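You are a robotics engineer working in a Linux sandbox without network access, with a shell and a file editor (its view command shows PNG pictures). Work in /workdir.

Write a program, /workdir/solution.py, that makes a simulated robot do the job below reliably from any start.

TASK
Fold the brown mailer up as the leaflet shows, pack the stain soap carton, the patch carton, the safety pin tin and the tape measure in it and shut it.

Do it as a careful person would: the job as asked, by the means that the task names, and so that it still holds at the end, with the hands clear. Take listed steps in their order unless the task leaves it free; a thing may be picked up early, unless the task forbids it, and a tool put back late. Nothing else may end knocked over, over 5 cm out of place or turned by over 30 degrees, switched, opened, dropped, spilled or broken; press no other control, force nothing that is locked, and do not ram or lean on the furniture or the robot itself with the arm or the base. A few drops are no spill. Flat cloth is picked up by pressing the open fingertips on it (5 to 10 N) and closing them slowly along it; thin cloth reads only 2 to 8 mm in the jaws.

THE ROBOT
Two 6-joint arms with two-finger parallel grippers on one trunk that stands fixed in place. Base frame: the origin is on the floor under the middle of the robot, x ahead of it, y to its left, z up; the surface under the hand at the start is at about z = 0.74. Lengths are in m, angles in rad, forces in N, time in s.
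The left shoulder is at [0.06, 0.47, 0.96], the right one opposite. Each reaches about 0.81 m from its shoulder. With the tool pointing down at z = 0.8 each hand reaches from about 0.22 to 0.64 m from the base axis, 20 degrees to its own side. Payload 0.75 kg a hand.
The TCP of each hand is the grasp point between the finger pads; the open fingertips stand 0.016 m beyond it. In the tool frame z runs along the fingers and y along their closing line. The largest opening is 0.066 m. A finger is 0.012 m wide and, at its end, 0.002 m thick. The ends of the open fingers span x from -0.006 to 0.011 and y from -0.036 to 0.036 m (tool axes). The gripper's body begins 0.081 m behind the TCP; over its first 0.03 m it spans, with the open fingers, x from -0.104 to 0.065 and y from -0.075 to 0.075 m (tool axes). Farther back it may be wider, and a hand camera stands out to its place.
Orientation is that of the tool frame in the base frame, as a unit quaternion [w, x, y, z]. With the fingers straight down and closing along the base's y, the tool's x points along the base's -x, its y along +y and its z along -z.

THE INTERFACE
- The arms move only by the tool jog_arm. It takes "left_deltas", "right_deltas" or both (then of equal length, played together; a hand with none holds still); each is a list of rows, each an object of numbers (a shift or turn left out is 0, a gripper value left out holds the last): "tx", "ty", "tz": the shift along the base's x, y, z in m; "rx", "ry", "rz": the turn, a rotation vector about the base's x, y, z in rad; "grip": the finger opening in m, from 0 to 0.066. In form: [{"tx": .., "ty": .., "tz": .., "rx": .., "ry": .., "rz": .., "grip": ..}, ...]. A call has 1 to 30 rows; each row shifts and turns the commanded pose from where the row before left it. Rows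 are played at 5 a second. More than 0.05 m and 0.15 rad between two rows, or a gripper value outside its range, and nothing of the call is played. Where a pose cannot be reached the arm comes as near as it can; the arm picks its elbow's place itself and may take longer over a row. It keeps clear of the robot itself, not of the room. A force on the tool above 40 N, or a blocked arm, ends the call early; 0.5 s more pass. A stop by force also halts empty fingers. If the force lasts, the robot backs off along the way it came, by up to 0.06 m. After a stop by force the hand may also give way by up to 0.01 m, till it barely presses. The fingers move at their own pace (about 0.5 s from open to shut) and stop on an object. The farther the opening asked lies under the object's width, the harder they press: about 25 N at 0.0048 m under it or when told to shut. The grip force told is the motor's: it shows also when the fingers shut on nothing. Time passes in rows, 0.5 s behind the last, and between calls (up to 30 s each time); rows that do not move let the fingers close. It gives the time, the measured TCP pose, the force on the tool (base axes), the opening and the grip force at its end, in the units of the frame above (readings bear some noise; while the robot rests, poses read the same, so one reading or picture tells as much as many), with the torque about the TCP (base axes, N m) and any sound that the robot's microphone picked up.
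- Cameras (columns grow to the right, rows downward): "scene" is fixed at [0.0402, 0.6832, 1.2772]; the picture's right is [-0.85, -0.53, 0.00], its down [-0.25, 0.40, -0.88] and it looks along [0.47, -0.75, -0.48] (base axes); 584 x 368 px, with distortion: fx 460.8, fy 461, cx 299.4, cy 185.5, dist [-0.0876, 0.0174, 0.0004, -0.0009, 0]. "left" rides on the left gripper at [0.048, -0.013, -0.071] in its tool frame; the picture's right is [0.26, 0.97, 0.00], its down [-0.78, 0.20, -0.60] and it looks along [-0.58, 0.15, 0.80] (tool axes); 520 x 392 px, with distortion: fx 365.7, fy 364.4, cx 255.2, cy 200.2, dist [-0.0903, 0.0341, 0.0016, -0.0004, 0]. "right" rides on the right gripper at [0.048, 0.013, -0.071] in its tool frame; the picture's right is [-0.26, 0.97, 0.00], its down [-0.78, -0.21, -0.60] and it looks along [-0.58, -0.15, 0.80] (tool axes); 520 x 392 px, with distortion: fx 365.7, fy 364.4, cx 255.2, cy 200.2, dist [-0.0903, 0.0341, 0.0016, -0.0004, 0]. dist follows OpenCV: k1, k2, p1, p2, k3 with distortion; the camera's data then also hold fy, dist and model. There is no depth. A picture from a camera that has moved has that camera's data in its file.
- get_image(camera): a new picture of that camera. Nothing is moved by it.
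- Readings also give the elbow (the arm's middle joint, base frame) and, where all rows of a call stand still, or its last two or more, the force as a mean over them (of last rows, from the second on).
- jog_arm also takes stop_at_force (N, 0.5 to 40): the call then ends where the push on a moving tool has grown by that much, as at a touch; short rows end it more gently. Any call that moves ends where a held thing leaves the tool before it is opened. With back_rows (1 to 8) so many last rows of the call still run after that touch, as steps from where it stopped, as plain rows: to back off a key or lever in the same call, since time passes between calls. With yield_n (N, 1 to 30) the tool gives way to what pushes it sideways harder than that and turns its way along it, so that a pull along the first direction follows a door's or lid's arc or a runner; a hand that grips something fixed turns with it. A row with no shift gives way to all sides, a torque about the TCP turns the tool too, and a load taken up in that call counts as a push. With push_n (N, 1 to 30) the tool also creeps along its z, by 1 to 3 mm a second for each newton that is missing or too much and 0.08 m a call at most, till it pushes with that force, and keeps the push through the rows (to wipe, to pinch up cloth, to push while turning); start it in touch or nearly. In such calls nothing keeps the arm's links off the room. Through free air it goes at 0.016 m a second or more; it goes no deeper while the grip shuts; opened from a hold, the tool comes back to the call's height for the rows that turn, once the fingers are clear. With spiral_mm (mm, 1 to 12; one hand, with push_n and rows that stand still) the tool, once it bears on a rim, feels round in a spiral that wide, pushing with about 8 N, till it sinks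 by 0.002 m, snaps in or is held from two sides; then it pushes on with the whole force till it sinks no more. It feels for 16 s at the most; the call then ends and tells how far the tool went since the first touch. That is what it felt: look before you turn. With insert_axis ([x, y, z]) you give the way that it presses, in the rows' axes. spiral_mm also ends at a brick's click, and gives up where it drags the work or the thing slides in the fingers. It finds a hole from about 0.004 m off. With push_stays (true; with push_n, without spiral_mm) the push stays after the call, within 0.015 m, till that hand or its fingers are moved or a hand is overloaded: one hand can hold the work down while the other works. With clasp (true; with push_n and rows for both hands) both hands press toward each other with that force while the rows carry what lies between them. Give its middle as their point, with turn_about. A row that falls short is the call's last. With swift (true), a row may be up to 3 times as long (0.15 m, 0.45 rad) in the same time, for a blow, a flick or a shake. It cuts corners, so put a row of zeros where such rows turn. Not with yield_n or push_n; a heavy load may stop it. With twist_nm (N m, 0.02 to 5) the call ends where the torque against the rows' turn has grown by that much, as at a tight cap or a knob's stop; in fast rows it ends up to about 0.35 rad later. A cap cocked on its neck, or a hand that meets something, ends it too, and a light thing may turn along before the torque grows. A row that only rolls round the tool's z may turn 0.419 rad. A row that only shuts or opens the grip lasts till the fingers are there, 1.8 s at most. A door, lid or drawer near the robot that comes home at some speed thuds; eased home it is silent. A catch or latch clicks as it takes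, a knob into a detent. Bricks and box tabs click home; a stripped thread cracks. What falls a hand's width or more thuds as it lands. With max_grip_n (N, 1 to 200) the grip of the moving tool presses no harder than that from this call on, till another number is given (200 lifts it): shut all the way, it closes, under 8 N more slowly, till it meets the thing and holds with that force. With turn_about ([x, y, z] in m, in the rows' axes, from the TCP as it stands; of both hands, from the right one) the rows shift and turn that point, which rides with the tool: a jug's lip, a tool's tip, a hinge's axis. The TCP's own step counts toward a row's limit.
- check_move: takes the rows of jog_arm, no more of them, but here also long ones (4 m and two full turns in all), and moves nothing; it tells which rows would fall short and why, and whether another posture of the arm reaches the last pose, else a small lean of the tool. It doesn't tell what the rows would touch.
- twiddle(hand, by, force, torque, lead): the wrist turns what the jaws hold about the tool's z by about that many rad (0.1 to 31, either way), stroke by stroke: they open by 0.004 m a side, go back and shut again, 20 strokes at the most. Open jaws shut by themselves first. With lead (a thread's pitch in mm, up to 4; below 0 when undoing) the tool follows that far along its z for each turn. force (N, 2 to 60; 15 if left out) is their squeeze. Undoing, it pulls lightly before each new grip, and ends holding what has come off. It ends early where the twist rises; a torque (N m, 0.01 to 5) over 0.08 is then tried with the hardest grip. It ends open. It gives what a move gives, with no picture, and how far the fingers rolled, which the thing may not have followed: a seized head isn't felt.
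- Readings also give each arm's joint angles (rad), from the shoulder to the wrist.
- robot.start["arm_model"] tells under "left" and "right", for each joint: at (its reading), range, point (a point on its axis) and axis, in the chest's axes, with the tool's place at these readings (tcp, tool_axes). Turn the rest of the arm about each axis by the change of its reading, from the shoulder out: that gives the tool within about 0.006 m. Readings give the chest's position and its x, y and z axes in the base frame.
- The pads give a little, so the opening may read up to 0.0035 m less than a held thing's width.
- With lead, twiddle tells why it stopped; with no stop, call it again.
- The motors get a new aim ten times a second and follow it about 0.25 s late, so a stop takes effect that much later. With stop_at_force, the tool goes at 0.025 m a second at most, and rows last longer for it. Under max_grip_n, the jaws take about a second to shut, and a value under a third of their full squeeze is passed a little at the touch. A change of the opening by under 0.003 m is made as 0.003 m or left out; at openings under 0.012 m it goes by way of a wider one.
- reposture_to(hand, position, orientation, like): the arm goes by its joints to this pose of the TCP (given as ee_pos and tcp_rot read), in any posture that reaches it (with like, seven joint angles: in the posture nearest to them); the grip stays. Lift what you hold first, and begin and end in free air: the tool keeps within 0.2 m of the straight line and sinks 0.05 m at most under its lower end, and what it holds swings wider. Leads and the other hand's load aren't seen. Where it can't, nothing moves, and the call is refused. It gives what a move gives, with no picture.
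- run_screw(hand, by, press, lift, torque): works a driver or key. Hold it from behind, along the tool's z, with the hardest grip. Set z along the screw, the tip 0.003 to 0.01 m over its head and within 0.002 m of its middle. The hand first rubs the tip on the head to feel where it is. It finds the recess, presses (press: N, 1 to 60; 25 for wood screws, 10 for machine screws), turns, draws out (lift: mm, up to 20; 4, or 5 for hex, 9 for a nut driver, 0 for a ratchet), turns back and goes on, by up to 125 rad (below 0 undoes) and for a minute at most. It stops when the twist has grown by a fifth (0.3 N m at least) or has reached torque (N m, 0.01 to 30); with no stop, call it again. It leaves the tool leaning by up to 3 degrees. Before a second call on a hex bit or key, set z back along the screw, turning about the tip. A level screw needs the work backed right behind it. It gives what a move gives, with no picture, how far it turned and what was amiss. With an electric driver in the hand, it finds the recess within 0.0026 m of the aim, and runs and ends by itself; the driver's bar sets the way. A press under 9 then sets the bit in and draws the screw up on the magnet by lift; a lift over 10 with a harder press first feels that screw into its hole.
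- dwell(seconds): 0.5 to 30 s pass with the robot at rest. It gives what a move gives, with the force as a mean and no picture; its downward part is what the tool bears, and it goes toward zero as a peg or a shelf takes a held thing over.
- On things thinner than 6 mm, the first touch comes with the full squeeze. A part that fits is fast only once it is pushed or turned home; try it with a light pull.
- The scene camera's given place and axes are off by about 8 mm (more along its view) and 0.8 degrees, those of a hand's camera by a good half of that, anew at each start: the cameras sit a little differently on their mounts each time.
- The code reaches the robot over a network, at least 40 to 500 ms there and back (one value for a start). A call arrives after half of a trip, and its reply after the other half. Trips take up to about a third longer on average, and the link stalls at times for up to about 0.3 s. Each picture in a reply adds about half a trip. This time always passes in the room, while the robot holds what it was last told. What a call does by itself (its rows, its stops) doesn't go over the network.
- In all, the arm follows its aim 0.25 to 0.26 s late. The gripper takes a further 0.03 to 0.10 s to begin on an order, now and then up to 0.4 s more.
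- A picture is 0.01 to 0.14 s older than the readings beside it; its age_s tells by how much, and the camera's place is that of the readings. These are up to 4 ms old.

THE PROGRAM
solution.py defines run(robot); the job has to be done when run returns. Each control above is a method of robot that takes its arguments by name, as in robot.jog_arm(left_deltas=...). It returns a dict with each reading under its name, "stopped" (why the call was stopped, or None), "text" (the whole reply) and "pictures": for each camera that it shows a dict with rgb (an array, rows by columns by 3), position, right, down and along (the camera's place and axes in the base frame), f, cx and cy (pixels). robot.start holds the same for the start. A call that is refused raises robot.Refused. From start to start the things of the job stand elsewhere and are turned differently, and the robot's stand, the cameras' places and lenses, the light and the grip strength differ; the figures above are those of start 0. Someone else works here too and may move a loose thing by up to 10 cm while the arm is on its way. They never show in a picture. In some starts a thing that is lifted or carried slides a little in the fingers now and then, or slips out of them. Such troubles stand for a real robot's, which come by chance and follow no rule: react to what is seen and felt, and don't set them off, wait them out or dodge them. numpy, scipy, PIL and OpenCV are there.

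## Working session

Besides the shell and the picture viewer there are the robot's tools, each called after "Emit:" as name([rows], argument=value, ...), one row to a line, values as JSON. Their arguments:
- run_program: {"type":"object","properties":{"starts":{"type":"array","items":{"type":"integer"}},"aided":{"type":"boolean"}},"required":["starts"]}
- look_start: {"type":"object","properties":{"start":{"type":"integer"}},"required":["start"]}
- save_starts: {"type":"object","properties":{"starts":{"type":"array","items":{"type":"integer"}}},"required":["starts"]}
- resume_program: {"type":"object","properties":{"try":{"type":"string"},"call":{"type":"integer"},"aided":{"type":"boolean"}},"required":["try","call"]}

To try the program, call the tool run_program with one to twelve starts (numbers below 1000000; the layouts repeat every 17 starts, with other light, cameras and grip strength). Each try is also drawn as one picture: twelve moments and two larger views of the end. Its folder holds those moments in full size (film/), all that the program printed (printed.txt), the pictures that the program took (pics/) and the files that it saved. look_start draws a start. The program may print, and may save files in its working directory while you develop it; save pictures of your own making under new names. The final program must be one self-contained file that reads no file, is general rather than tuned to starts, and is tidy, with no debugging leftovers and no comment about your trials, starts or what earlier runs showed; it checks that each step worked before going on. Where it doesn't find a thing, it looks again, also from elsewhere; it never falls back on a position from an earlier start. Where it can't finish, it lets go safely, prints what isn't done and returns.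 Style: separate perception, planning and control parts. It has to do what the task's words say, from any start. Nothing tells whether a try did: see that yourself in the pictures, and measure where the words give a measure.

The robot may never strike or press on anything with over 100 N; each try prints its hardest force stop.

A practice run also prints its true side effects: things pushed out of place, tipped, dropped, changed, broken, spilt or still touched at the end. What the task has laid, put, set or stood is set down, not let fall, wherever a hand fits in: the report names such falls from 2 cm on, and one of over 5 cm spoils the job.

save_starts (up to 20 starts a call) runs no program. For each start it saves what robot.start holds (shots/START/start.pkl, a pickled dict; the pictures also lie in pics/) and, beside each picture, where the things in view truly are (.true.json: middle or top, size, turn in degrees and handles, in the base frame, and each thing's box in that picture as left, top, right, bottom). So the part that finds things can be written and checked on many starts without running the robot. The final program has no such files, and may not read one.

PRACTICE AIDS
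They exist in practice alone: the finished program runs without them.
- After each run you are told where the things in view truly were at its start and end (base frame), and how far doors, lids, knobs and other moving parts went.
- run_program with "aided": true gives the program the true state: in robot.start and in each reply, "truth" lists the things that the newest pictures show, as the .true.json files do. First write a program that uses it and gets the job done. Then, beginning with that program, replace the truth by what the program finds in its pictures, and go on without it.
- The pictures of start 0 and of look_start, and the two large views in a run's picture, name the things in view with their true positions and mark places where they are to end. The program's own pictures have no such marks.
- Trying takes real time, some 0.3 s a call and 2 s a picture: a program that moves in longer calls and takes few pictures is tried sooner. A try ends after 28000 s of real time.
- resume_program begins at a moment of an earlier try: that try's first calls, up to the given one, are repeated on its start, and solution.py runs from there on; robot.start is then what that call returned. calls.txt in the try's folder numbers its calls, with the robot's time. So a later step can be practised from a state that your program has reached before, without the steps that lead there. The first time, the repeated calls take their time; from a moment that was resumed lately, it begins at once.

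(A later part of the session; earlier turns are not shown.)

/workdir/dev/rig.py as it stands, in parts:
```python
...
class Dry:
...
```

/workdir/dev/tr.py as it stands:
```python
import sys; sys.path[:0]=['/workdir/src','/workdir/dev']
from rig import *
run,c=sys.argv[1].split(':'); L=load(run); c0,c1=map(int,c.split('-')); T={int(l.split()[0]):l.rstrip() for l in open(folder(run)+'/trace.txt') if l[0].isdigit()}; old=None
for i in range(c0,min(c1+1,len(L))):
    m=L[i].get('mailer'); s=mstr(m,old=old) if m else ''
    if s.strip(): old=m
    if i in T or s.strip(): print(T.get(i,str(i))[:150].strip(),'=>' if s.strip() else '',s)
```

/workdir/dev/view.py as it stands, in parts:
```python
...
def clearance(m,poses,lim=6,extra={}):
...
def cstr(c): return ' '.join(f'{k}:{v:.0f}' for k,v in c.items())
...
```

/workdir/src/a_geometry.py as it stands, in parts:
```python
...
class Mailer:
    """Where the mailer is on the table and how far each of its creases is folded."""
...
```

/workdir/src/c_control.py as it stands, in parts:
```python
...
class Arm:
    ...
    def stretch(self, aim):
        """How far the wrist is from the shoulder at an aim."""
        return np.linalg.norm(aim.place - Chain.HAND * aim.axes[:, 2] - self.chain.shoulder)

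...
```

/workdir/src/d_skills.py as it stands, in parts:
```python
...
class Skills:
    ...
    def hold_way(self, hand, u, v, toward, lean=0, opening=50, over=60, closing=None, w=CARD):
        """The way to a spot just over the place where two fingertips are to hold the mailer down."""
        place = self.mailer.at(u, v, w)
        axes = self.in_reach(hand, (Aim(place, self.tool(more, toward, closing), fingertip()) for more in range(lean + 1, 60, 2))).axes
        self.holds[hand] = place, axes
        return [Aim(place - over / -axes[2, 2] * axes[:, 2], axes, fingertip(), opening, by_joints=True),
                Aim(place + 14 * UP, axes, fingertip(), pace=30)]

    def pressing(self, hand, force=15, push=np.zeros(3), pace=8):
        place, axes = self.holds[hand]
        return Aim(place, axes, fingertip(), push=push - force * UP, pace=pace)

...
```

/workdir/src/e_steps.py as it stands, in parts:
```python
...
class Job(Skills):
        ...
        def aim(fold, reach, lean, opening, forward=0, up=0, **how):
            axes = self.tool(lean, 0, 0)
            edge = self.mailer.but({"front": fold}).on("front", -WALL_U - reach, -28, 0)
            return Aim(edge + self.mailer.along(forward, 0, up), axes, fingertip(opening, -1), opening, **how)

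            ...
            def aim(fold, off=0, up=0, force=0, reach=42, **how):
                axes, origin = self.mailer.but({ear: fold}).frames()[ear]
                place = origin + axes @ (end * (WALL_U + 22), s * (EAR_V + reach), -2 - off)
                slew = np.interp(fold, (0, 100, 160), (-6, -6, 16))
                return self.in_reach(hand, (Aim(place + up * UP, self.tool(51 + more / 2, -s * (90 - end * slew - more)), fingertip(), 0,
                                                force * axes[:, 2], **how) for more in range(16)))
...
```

```bash
cd /workdir; for d in runs/063*; do echo $d; sed -n '/== overfold_back/,$p' $d/trace.txt | grep -E "==|CRUTCH|heard|stop" | cut -c1-170; done
```

```text
runs/063_start1
== overfold_back_wall: call 94 t=167 @383,-191,0.6 F=25 B=81 L=4 T=2 lw=1 rw=-3
112   look @385,-192,0.0 F=24 T=0 lo=0 lt=1 li=0 lw=-1 [436 0.84] d-1,3,0.2  CRUTCH
121   look @386,-194,0.2  [426 0.95] d-1,3,0.2  CRUTCH
125   look  [431 0.85] d-1,3,0.1  CRUTCH
== pry_side_walls: call 134 t=219 @387,-189,1.0 F=24 B=79 L=4 lfe=1 lo=1 li=16 ro=2 ri=17 rw=-4
== overfold_front_wall: call 142 t=240 @387,-189,0.9 F=76 B=79 L=4 lo=1 li=15 ro=1 rt=-1 ri=16 rw=-4
174   look F=66 L=4 li=17 lw=-1 rfe=87 ro=46 rt=-1 ri=15 [434 0.94] d1,3,0.2 drt=3 CRUTCH
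== fold_right_ears: call 174 t=291 @397,-195,5.1 F=66 B=69 L=4 T=-1 lbe=-1 li=17 lw=-1 rfe=87 rbe=89 ro=46 rt=-1 ri=15
== fold_left_ears: call 193 t=329 @400,-196,3.8 F=63 B=67 L=6 T=-2 lfe=86 lbe=88 li=18 lw=1 rfe=86 rbe=89 ro=46 rt=-2 ri=14 rw=-1
211   look @398,-195,3.6 L=4 lfe=88 lbe=86 lw=2 rfe=88 rbe=88 ro=77 ri=22 [329 0.97] dlbe=4 dro=-3 drt=10 CRUTCH
216   look rfe=90 rbe=90 ro=89 rt=94 ri=63 [220 0.91] d-2,1,0.1 drt=-19 dri=17 CRUTCH
220   look @399,-194,3.6 lfe=89 lbe=88 ro=90 rt=69 ri=111 [222 0.91] dF=4 drt=12 dri=-13 CRUTCH
223 latch_side_ R -33,-98,18 e-1,2,-2 F3,3,-5 o8  heard: click, click 
runs/063_start10
== overfold_back_wall: call 87 t=160 @385,-237,1.0 F=25 B=81 L=4 lw=2 rfe=1 rw=-4
== pry_side_walls: call 127 t=214 @386,-237,2.3 F=24 B=80 L=4 T=-1 li=19 lw=2 rbe=-1 ri=18 rw=-2
== overfold_front_wall: call 135 t=234 @386,-237,2.2 F=76 B=80 L=4 T=-1 li=18 lw=2 rbe=-1 ro=1 ri=18 rw=-3
167   look @392,-239,4.6 F=67 lw=1 rfe=87 ro=47 rt=-1 [402 0.92] d1,4,0.3 drt=4 CRUTCH
== fold_right_ears: call 167 t=286 @392,-239,4.6 F=67 B=70 L=4 li=19 lw=1 rfe=87 rbe=89 ro=47 rt=-1 ri=18
== fold_left_ears: call 186 t=325 @395,-241,4.0 F=63 B=67 L=4 T=-2 lfe=83 lbe=83 lt=1 li=21 lw=3 rfe=88 rbe=89 ro=47 rt=-1 ri=19 rw=2
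199   look @394,-239,4.2 F=80 lfe=87 lbe=86 lt=-0 li=19 rfe=89 ro=87 rt=-2 ri=15 rw=-0 [230 0.89] dF=6 dlfe=-6 dlbe=-3 drt=4 dri=3 drw=4 CRUTCH
209   look @393,-241,3.8 B=90 lfe=86 lbe=85 ro=89 rt=46 ri=110 rw=2 [275 0.96] d-0,2,-0.0 drt=29 dri=-30 CRUTCH
213   look @393,-240,3.2 F=82 lt=-2 ro=90 rt=57 ri=122 [276 0.94] d-2,-1,0.1 dF=7 drt=24 dri=-24 CRUTCH
runs/063_start3
== overfold_back_wall: call 87 t=149 @379,-191,3.4 F=23 B=80 L=4 lbe=-3 lw=4 rbe=-1 rw=1
== pry_side_walls: call 114 t=182 @377,-193,2.6 F=23 B=79 L=4 T=-1 lbe=-6 lo=1 li=17 lw=4 rfe=-1 rbe=-2 ri=17 rw=2
== overfold_front_wall: call 122 t=202 @377,-194,2.5 F=76 B=79 L=4 T=-1 lbe=-6 lo=2 lt=-1 li=15 lw=4 rbe=-2 ri=18 rw=2
== fold_right_ears: call 154 t=249 @383,-195,6.7 F=66 B=68 L=4 lfe=-1 lbe=-5 lo=2 li=16 lw=2 rfe=89 rbe=89 ro=47 ri=19 rw=4
== fold_left_ears: call 173 t=285 @392,-198,1.6 F=64 B=69 L=5 T=-1 lfe=83 lbe=82 lo=1 li=18 lw=7 rfe=87 rbe=89 ro=45 ri=20 rw=5
186   look B=89 L=4 lfe=87 rfe=89 ro=87 rt=-2 ri=14 rw=2 [256 0.94] drt=6 dri=8 drw=3 CRUTCH
196   look @388,-194,0.0 F=87 lfe=90 lbe=84 ro=89 rt=98 ri=61 [249 0.92] d-0,-2,0.3 drt=-23 dri=19 CRUTCH
200   look @388,-193,0.1 lfe=91 lbe=85 lt=-1 ro=90 rt=70 ri=110 rw=4 [247 0.97] drt=11 dri=-12 CRUTCH
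201 latch_side_ R -31,-99,9 e1,1,2 F1,-2,21 o9 g9  heard: click, click 
== close_right_side: call 203 t=326 @388,-193,0.1 F=87 B=90 L=4 T=-2 lfe=91 lbe=85 lt=-1 li=18 lw=6 rfe=90 rbe=89 ro=90 rt=70 ri=110 rw=4
207   look @377,-198,0.3 lfe=87 lbe=80 lt=3 rt=81 ri=100 rw=2 [267 0.95] d-0,-3,0.5 dlfe=4 dlbe=5 dlt=-4 drt=-11 dri=11 CRUTCH
216   look @377,-201,-0.2 B=88 lfe=89 lbe=89 lo=87 li=-0 ro=90 [260 0.94] d-2,-0,-0.1 dli=12 CRUTCH
225   look @373,-144,0.0 lo=83 lt=3 li=7 rw=2 [281 0.94] dlo=-8 dli=9 CRUTCH
230   look @372,-143,0.0 lo=89 lt=98 li=59 [232 0.95] dlt=-23 dli=21 CRUTCH
234   look @374,-143,-0.2 lo=90 lt=71 li=109 [242 0.97] d-1,-2,-0.0 dlt=10 dli=-11 CRUTCH
235 latch_side_ L -32,100,8 e1,0,1 F-1,3,21 o9 g8  heard: click, click 
== close_left_side: call 238 t=363 @374,-143,-0.2 F=87 B=88 L=5 T=-2 lfe=90 lbe=90 lo=90 lt=71 li=109 lw=5 rfe=90 rbe=89 ro=90 rt=81 ri=100 rw=2
249   look @373,-142,-0.9 F=89 B=89 T=-0 lt=81 li=98 ri=99 [370 0.97] dlt=-10 dli=11 CRUTCH
274   look @347,-46,-1.0 T=-0 lo=90 lw=5 rbe=90 rw=2 [567 0.92] drbe=-7 CRUTCH
== pack: call 308 t=464 @347,-47,-0.8 F=89 B=89 L=6 T=-2 lfe=88 lbe=90 lo=89 lt=80 li=99 lw=6 rfe=84 rbe=89 ro=89 rt=81 ri=98 rw=4
313   look @355,-45,-1.0 L=-1 T=-0 lfe=90 lt=81 lw=96 rfe=90 rw=96 [375 1.00] d-3,-3,0.2 drfe=-6 CRUTCH
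== fold_wings: call 314 t=474 @355,-45,-1.0 F=89 B=89 L=39 lfe=90 lbe=90 lo=90 lt=81 li=98 lw=89 rfe=90 rbe=90 ro=90 rt=81 ri=98 rw=89
334   look @358,-44,-1.0 L=26 T=50 rw=83 [228 0.98] drw=8 CRUTCH
== bend_tuck: call 334 t=520 @358,-44,-1.0 F=89 B=90 L=26 T=50 lfe=90 lbe=90 lo=90 lt=81 li=98 lw=87 rfe=90 rbe=86 ro=90 rt=81 ri=98 rw=83
344   look @357,-44,-1.3 L=68 T=119 lw=88 rw=88 [402 0.97] d0,-2,0.1 dT=-21 drw=-6 CRUTCH
351   look B=88 L=86 T=93 lt=83 li=97 rbe=84 [983 0.97] dT=-4 dlfe=-6 dlt=-3 CRUTCH
== tuck_in: call 351 t=549 @356,-43,-1.2 F=90 B=88 L=86 T=93 lfe=90 lbe=90 lo=90 lt=83 li=97 lw=88 rfe=90 rbe=84 ro=90 rt=81 ri=98 rw=89
runs/063_start4
== overfold_back_wall: call 87 t=142 @379,-195,1.4 F=23 B=81 L=4 lbe=-5 lt=-1 li=-1 lw=7 rw=-2
== pry_side_walls: call 114 t=172 @379,-195,-0.1 F=23 B=79 L=3 lbe=-10 lt=-1 li=17 lw=8 rbe=-1 ri=17 rw=-2
== overfold_front_wall: call 122 t=190 @379,-196,-0.2 F=76 B=79 L=3 lbe=-10 lo=2 lt=-2 li=16 lw=8 rbe=-1 ro=1 ri=17 rw=-2
144   look lo=0 lt=-0 lw=7 rfe=85 rbe=86 rw=-0 [236 0.98] drbe=-7 CRUTCH
== fold_right_ears: call 154 t=234 @386,-195,2.4 F=65 B=69 L=4 lfe=-1 lbe=-9 lo=-1 li=17 lw=6 rfe=89 rbe=89 ro=44 rt=3 ri=12 rw=1
== fold_left_ears: call 173 t=269 @387,-200,0.4 F=65 B=65 L=5 lfe=84 lbe=83 li=17 lw=8 rfe=88 rbe=88 ro=43 rt=3 ri=12 rw=1
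196   look lbe=84 lo=1 lw=8 rfe=90 rbe=90 ro=89 rt=98 ri=61 rw=-0 [198 0.94] d-0,-2,-0.1 dro=3 drt=-22 dri=19 CRUTCH
200   look @386,-196,-0.3 lfe=89 lbe=85 lt=-2 ro=90 rt=70 ri=111 [205 0.96] d1,-2,-0.5 dF=3 drt=12 dri=-13 CRUTCH
201 latch_side_ R -32,-101,8 e0,-1,1 F0,-1,21 o9 g8  heard: click, click 
== close_right_side: call 203 t=306 @386,-196,-0.3 F=86 B=86 L=5 lfe=89 lbe=85 lt=-2 li=17 lw=8 rfe=90 rbe=89 ro=90 rt=70 ri=111
207   look @374,-210,0.5 lfe=86 lbe=82 lt=4 rt=80 ri=100 [242 0.96] d-1,-2,0.0 dlfe=3 dlbe=3 dlt=-5 drt=-10 dri=10 CRUTCH
216   look @377,-218,-0.6 lfe=88 lbe=88 lo=80 lt=-8 li=-13 ro=90 [253 0.81] d-4,3,0.3 dlo=-10 dlt=9 dli=27 dro=-3 CRUTCH
225   look @386,-164,-5.5 B=86 lfe=107 lbe=116 lo=91 lt=-4 li=-41 lw=7 ro=90 [207 0.96] d-5,4,0.6 dlfe=-19 dlbe=-28 dlo=-12 dlt=8 dli=60 CRUTCH
230   look @381,-157,-3.5 L=3 lfe=94 lbe=95 lt=5 li=13 [207 0.76] d2,-4,-0.3 dlfe=13 dlbe=21 dlt=70 dli=67 CRUTCH
234   look @382,-158,-3.4 lfe=90 lbe=90 lt=-1 li=5 [173 0.91] dF=3 dlfe=4 dlbe=6 dlt=82 dli=93 CRUTCH
235 latch_side_ L -6,101,51 e25,2,44 F-2,1,2 o5 g9  stopped in row 6 (left hand): the force on the tool passed its limit at 42 N (the readings are from after the 
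```

```bash
cd /workdir && sed -i 's/T.get(i,str(i))\[:150\].strip()/(T[i].split("[")[0][:12]+"["+T[i].split("[")[1] if " look" in T.get(i,"") else T.get(i,str(i)))[:130].strip()/' dev/tr.py && python3 dev/tr.py 63.1:194-229; echo; python3 dev/tr.py 63.10:186-222
```

```text
194 square_wall L -2,82,81 e-1,-0,3 F-3,4,3 o66 => @399,-195,3.9 F=64 B=66 L=5 lfe=87 lbe=86 li=17 lw=2 rfe=87 rbe=87 ro=46 rt=-1 ri=15
195 square_wall L 0,82,70 e0,-1,3 F-1,3,8 o66 => F=66
196 square_wall L -1,82,53 e-1,0,3 F-1,3,14 o2 => F=85 B=85
197 square_wall R -17,-41,150 e0,1,-3 F-0,1,-2 o36  
198 raise_side_ R -55,-207,119 e0,0,1 F3,-1,-1 o66  
201   look @[462 0.97] d-0,3,0.2  
202 raise_side_ R -40,-130,56 e-1,1,0 F-2,1,2 o66  
203 raise_side_ R -41,-87,83 e-2,0,-0 F-3,-2,2 o66 => rfe=90 rbe=90 ro=89 ri=14
206   look @[298 0.98] dlbe=3 drt=5  
207 roll_side_w R -41,-83,111 e-1,-2,-1 F-3,-5,4 o66 => ro=90 rt=7 ri=25
208 roll_side_w R -32,-116,85 e0,-3,0 F3,-1,-2 o0 => rfe=88 rbe=88 ro=78 rt=3 ri=22
211   look @[329 0.97] dlbe=4 dro=-3 drt=10 CRUTCH  
212 roll_side_w R -30,-96,56 e1,-1,1 F-1,-0,4 o28 => rfe=90 rbe=90 ro=90 rt=87 ri=37
213 roll_side_w R -32,-88,11 e-0,2,1 F-1,-2,5 o34 => ro=89 rt=94 ri=63
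216   look r[220 0.91] d-2,1,0.1 drt=-19 dri=17 CRUTCH  
217 latch_side_ R -32,-97,14 e-0,3,-0 F3,3,-5 o8 => @399,-194,3.7 lfe=89 lbe=88 ro=90 rt=69 ri=111
220   look @[222 0.91] dF=4 drt=12 dri=-13 CRUTCH  
221 latch_side_ R -32,-99,8 e-0,1,1 F1,1,19 o9 g9 => rt=79 ri=101
222 latch_side_ R -32,-98,8 e-0,2,-2 F0,3,-5 o9 g8  
223 latch_side_ R -33,-98,18 e-1,2,-2 F3,3,-5 o8  heard: click, click => tilt1 
224 latch_side_ R -32,-99,9 e0,1,2 F1,3,20 o9 g10 => lfe=88 lbe=87
225 latch_side_ R -34,-100,9 e-2,0,-1 F3,3,-3 o9 g9 => lt=-1
226 latch_side_ R -33,-99,18 e-1,1,-2 F3,3,-5 o8 => tilt1 lfe=88
227 latch_side_ R -32,-100,7 e0,0,-0 F4,3,18 o9 g10 => lfe=87 lbe=86 lt=-0
228 latch_side_ R -33,-100,8 e-1,-0,-2 F3,3,-2 o9 g8 => tilt1 lt=-1
229 latch_side_ R -33,-99,18 e-1,1,-2 F3,3,-5 o8 => tilt1 lfe=88 lbe=86 lt=-3

186   look @[436 0.95] d2,-1,0.0 dlfe=-4 dlbe=-3 drbe=3 => @393,-240,4.0 F=65 B=66 L=5 lfe=86 lbe=86 li=19 lw=1 rfe=87 rbe=86 ro=47 rt=-1 ri=18
187 square_wall L -3,81,78 e-3,-1,-0 F-2,5,2 o66  
188 square_wall L -0,83,68 e-0,1,0 F-2,4,7 o65 => F=67
189 square_wall L -4,83,49 e-4,1,-1 F-2,3,14 o1 => F=80 B=88
190 square_wall R -19,-41,152 e-0,0,-1 F-1,1,-3 o36 => L=4
191 raise_side_ R -54,-207,120 e1,-0,1 F1,-0,0 o66 => ro=39
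192 => lt=1
194   look @[326 0.94] d-2,-0,0.0 dF=6 dlfe=-5 dlbe=-3 drbe=4 drw=4  
195 raise_side_ R -38,-133,51 e1,0,1 F1,-1,2 o66  
196 raise_side_ R -38,-86,85 e1,1,1 F2,-2,-1 o66 => lt=-0 rfe=89 rbe=89 ro=87 ri=16
199   look @[230 0.89] dF=6 dlfe=-6 dlbe=-3 drt=4 dri=3 drw=4 CRUTCH  
200 roll_side_w R -40,-83,112 e-1,-2,-1 F-3,-3,1 o66 => rfe=90 ro=90 rt=7 ri=25
201 roll_side_w R -31,-114,86 e1,-1,1 F3,-2,-2 o0 => @393,-239,3.7 rfe=87 rbe=89 ro=78 rt=3 ri=23
204   look @[212 0.92] dro=3 dri=-3  
205 roll_side_w R -28,-94,59 e2,1,4 F1,1,6 o28 g2 => rfe=95 rbe=90 ro=90 rt=57 ri=56
206 roll_side_w R -27,-92,14 e5,-2,4 F1,-6,7 o33 g9 => @393,-241,3.9 F=81 B=90 lfe=86 lbe=85 rfe=89 ro=89 rt=46 ri=110
209   look @[275 0.96] d-0,2,-0.0 drt=29 dri=-30 CRUTCH  
210 latch_side_ R -31,-99,14 e1,1,0 F5,2,-4 o8 => @393,-240,3.1 tilt1 F=82 lfe=87 lt=-2 ro=90 rt=57 ri=122
211 => tilt1 
212 => tilt1 
213   look @[276 0.94] d-2,-1,0.1 dF=7 drt=24 dri=-24 CRUTCH => tilt1 
214 latch_side_ R -36,-102,4 e-3,-2,-3 F4,0,11 o9 g7 => @390,-242,1.9 lfe=85 lbe=82 lt=0 rt=59 ri=120
215 latch_side_ R -36,-103,7 e-4,-3,-2 F1,-3,-2 o9 g5 => tilt1 lt=-2
216 latch_side_ R -36,-105,17 e-3,-5,-3 F1,-2,-5 o8 => @395,-244,3.0 tilt3 lfe=82 lbe=80 lo=2 lt=-7 rt=58 ri=122
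217 latch_side_ R -35,-107,4 e-3,-6,-3 F4,-3,12 o9 g7 => @394,-246,2.4 lfe=79 lbe=77 lo=1 lt=-0 rt=60 ri=120
218 latch_side_ R -36,-107,7 e-4,-7,-3 F0,-2,-5 o9 g6 => tilt1 lt=-2
219 latch_side_ R -36,-107,17 e-3,-7,-3 F0,-1,-4 o8 => @395,-246,2.0 tilt3 lo=3 lt=-9 rt=58 ri=122
220 latch_side_ R -36,-108,4 e-4,-8,-3 F1,-2,14 o9 g9 => @395,-248,1.4 lfe=76 lbe=73 lo=1 lt=0 rt=60 ri=120
221 latch_side_ R -38,-108,6 e-6,-8,-4 F-1,-3,-4 o9 g9 => tilt1 lt=-2
222 latch_side_ L 5,86,46 e4,5,-4 F-1,5,12 o0 | R -36,-107,17 e-4,-7,-3 F2,-3,-4 o8 => @395,-246,1.3 tilt3 lfe=79 lbe=75 lo=3 lt=-9 rt=58 ri=122
```

```bash
cd /workdir && python3 dev/tr.py 63.4:203-226; echo;  python3 dev/tr.py 63.3:203-238
```

```text
203 let_go_of_e L 5,137,123 e5,2,0 F4,-4,-3 o4 => @385,-196,-0.2 F=86 B=87 L=5 lfe=86 lbe=82 lt=-2 li=17 lw=8 rfe=90 rbe=90 ro=90 rt=80 ri=100
204 slide_to R -32,-100,11 e-0,-0,-1 F2,2,-4 o8 => @374,-210,0.5 lt=3
207   look @[242 0.96] d-1,-2,0.0 dlfe=3 dlbe=3 dlt=-5 drt=-10 dri=10 CRUTCH  
208 scoop_side_ L -52,252,76 e-1,-1,0 F2,-2,-2 o66  
210 => lt=-0
211   look @[248 0.95] dli=-3  
212 scoop_side_ L -34,216,21 e3,3,-1 F-1,2,3 o66  
213 scoop_side_ L -34,89,84 e5,2,1 F-2,8,4 o66 => @377,-218,-0.6 lfe=88 lbe=88 lo=80 lt=-8 li=-12
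216   look @[253 0.81] d-4,3,0.3 dlo=-10 dlt=9 dli=27 dro=-3 CRUTCH => li=-13
217 slide_to L -35,88,84 e4,1,1 F4,-2,-3 o66 g1 | R -31,-106,10 e1,-6,-2 F-3,-5,2 o8 => @376,-151,-0.6 
220   look @[214 0.93]  
221 roll_side_w L -34,86,108 e5,5,-4 F0,4,3 o66 => @377,-154,-1.5 tilt3 lfe=90 lbe=90 lo=90 lt=2 li=-1 lw=7
222 roll_side_w L -17,119,97 e15,6,12 F-6,19,15 o3 => @386,-164,-5.5 L=5 lfe=102 lbe=106 lt=-5 li=-41
223 => lfe=104 lbe=111
224 => lfe=106 lbe=115
225   look @[207 0.96] d-5,4,0.6 dlfe=-19 dlbe=-28 dlo=-12 dlt=8 dli=60 CRUTCH => lbe=116
226 roll_side_w L -26,103,51 e4,8,-4 F-3,5,3 o27 => @378,-151,-2.1 lfe=90 lbe=90 lo=90 lt=1 li=-14

203 let_go_of_e L 4,133,123 e4,-0,-0 F4,-4,-3 o4 => @388,-193,0.0 F=87 B=90 L=4 lfe=87 lbe=80 li=18 lw=6 rfe=90 rbe=90 ro=90 rt=81 ri=100 rw=2
204 slide_to R -31,-99,12 e0,1,-0 F3,2,-3 o8 => @377,-198,0.3 lt=3
207   look @[267 0.95] d-0,-3,0.5 dlfe=4 dlbe=5 dlt=-4 drt=-11 dri=11 CRUTCH  
208 scoop_side_ L -51,252,75 e1,-0,-1 F3,-3,-2 o66 => lt=1
210 => lt=-0
211   look @[283 0.95] d-2,-0,-0.2 dli=-3  
212 scoop_side_ L -39,212,22 e-2,-1,1 F-2,3,2 o66  
213 scoop_side_ L -36,87,85 e3,-0,2 F-0,5,2 o66 => @377,-201,-0.2 B=88 lfe=89 lbe=89 lo=86 li=-0
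215 => lo=86
216   look @[260 0.94] d-2,-0,-0.1 dli=12 CRUTCH  
217 slide_to L -41,85,85 e-2,-2,1 F2,-2,-3 o66 | R -32,-101,10 e0,-1,-2 F-2,-4,2 o8 => @374,-146,-0.2 lo=89
220   look @[261 0.98] d-2,-1,0.0  
221 roll_side_w L -35,84,110 e5,3,-2 F0,3,4 o66 => lo=90 lt=10 li=13
222 roll_side_w L -31,115,85 e1,2,-0 F-2,4,1 o0 => @372,-145,0.0 lfe=89 lbe=89 lo=83 lt=3 li=7
225   look @[281 0.94] dlo=-8 dli=9 CRUTCH  
226 roll_side_w L -27,98,56 e4,3,1 F-0,3,5 o28 g2 => lo=90 lt=92 li=21
227 roll_side_w L -32,89,11 e-0,-1,1 F-2,6,3 o34 g3 => @372,-142,0.2 lt=98 li=58
228 => li=59
230   look @[232 0.95] dlt=-23 dli=21 CRUTCH  
231 latch_side_ L -30,100,12 e2,-0,-2 F3,-7,-2 o8 => @374,-143,-0.2 lo=90 lt=71 li=109
234   look @[242 0.97] d-1,-2,-0.0 dlt=10 dli=-11 CRUTCH  
235 latch_side_ L -32,100,8 e1,0,1 F-1,3,21 o9 g8  heard: click, click => lt=81 li=99
236 latch_side_ L -31,100,9 e1,0,-1 F3,-7,-4 o9 g8  
237 let_go_of_w L -29,101,100 e3,1,0 F-0,-0,-2 o24 => li=98
238 let_go_of_w R -32,-99,100 e-0,1,-0 F-0,0,-3 o24 => @372,-142,-1.0 F=89 ri=99
```

```bash
cd /workdir && python3 dev/tr.py 63.3:304-351; cat > /tmp/c.py <<'E'
import sys; sys.path[:0]=['/workdir/src','/workdir/dev']
from rig import *
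from e_steps import *
j=Job(Dry(0)); j.mailer=Mailer(385,-200,0,{'front':24})
for a in [(0,158,-90,38,66,90),(-25,158,-90,38,40,90),(-30,160,-90,45,36,90),(-35,150,-90,38,30,90)]:
    j.hold_way('left',*a); aim=j.pressing('left'); print(a,'stretch %.0f'%j.hands['left'].stretch(aim))
    for B in (120,135,150): print('  ',B,cstr(clearance(j.mailer.but({'back':B,'lid':8}),{'left':(aim.place,aim.axes,a[4])},8)))
E
python3 /tmp/c.py
```

```text
304 pack R -37,-80,167 e-1,2,1 F-3,-4,-0 o66 => @347,-46,-1.1 F=89 B=89 L=5 lfe=90 lbe=90 lo=90 lt=81 li=98 lw=5 rfe=90 rbe=90 ro=90 rt=81 ri=98 rw=2
307   look @[724 0.99] drfe=-6  
308 pack R -19,-247,220 e4,-1,0 F2,2,1 o66  
309 fold_wings L 59,126,153 e-2,1,-3 F-3,3,0 o42 | R 64,-125,157 e3,0,2 F0,0,2 o40  
310 fold_wings L 44,90,156 e3,1,-1 F-3,6,-2 o2 | R 42,-89,158 e1,-0,1 F-2,-4,2 o2 => @354,-45,-1.1 L=-1 lw=96 rw=96
313   look @[375 1.00] d-3,-3,0.2 drfe=-6 CRUTCH  
314 fold_wings L -16,93,110 e5,2,2 F1,1,2 o2 | R -17,-90,114 e4,2,6 F2,-0,6 o2 => @360,-44,-0.9 B=91 L=40 lw=91 rw=92
315 bend_tuck R -121,-130,204 F0,2,1 o44 => rw=87
316 bend_tuck R -40,-187,181 e0,3,1 F-1,1,1 o44  
317 bend_tuck R -42,-130,200 e-1,0,-0 F-2,-0,2 o44  
320   look @[427 0.96] d-2,-2,0.2 dlw=-3  
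321 bend_tuck R -37,-70,183 e1,2,-1 F-2,-3,3 o2  
322 bend_tuck L -142,98,258 F2,-3,0 o44 => lw=87
323 bend_tuck L -42,188,182 e-2,-2,2 F0,-0,0 o44  
326   look @[323 0.97] d-1,-2,0.6 drw=4  
327 bend_tuck L -25,139,133 F-3,2,-0 o66  
328 bend_tuck L -19,100,82 e3,2,0 F-3,4,1 o66 => lw=91
329 bend_tuck L -19,100,67 e3,2,-1 F2,-1,23 o66 => lw=92
330 bend_tuck R -45,-69,138 e-5,3,-1 F-4,1,3 o2 => @358,-43,-0.8 L=42 T=93 lw=91
331 bend_tuck R -62,-119,156 e-1,1,0 F1,2,-5 o30 => L=26 T=50 lw=87 rw=83
334   look @[228 0.98] drw=8 CRUTCH  
335 tuck_in R 11,-21,229 e0,-0,1 F-3,-3,-0 o56  
338   look @[480 0.98] d-1,-2,0.1  
339 tuck_in R -3,-5,192 e-2,3,-1 F1,-0,2 o56  
340 tuck_in R 7,-4,141 e-3,1,2 F-5,-5,3 o56 g1 => T=115
341 tuck_in R -26,-4,80 e5,1,1 F-1,-2,6 o57 g3 => @357,-44,-1.3 L=68 T=120 lw=88 rw=88
344   look @[402 0.97] d0,-2,0.1 dT=-21 drw=-6 CRUTCH  
345 tuck_in R -32,-5,76 e7,-0,8 F2,-0,21 o66 => B=88 L=87 T=92 lt=83 li=97
346 tuck_in R -41,-6,126 e-2,-1,-2 F1,-0,-3 o66  
347 tuck_in L -36,231,209 F-1,-0,-3 o66 | R -20,-244,218 F3,2,1 o66 => B=88 L=86 T=93
348 tuck_in L -31,243,220 e1,-1,1 F1,0,-2 o66 | R -20,-244,218 e1,2,-2 F2,1,0 o66  
351   look B[983 0.97] dT=-4 dlfe=-6 dlt=-3 CRUTCH  
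(0, 158, -90, 38, 66, 90) stretch 501
   120 l.fing+1~lbe:1 l.fing-1~lo:-1 l.fing+1~lo:-1 l.fing-1~lt:0 l.fing+1~lt:0 l.fing-1~li:4 l.fing+1~li:4 l.d405~lw:4
   135 l.fing+1~lbe:-2 l.fing-1~lo:-1 l.fing+1~lo:-1 l.fing-1~lt:0 l.fing+1~lt:0 l.fing-1~li:4 l.fing+1~li:4
   150 l.fing+1~lbe:-4 l.fing-1~lo:-1 l.fing+1~lo:-1 l.fing-1~lt:0 l.fing+1~lt:0 l.fing-1~li:4 l.fing+1~li:4
(-25, 158, -90, 38, 40, 90) stretch 485
   120 l.fing-1~lo:-2 l.fing+1~lo:-1 l.fing-1~lt:0 l.fing+1~lt:0 l.fing-1~li:4 l.fing+1~li:4 l.d405~lw:0
   135 l.fing-1~lo:-2 l.fing+1~lo:-1 l.fing-1~lt:0 l.fing+1~lt:0 l.fing-1~li:4 l.fing+1~li:4
   150 l.fing-1~lo:-2 l.fing+1~lo:-1 l.fing-1~lt:0 l.fing+1~lt:0 l.fing-1~li:4 l.fing+1~li:4
(-30, 160, -90, 45, 36, 90) stretch 468
   120 l.fing-1~lo:-2 l.fing+1~lo:-2 l.fing-1~lt:-2 l.fing+1~lt:-2 l.fing-1~li:2 l.fing+1~li:2
   135 l.fing-1~lo:-2 l.fing+1~lo:-2 l.fing-1~lt:-2 l.fing+1~lt:-2 l.fing-1~li:2 l.fing+1~li:2
   150 l.fing-1~lo:-2 l.fing+1~lo:-2 l.fing-1~lt:-2 l.fing+1~lt:-2 l.fing-1~li:2 l.fing+1~li:2
(-35, 150, -90, 38, 30, 90) stretch 486
   120 l.fing-1~lo:-2 l.fing+1~lo:-1 l.fing-1~lt:5 l.fing+1~lt:5 l.d405~lw:-5
   135 l.fing-1~lo:-2 l.fing+1~lo:-1 l.fing-1~lt:5 l.fing+1~lt:5
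   150 l.fing-1~lo:-2 l.fing+1~lo:-1 l.fing-1~lt:5 l.fing+1~lt:5
```

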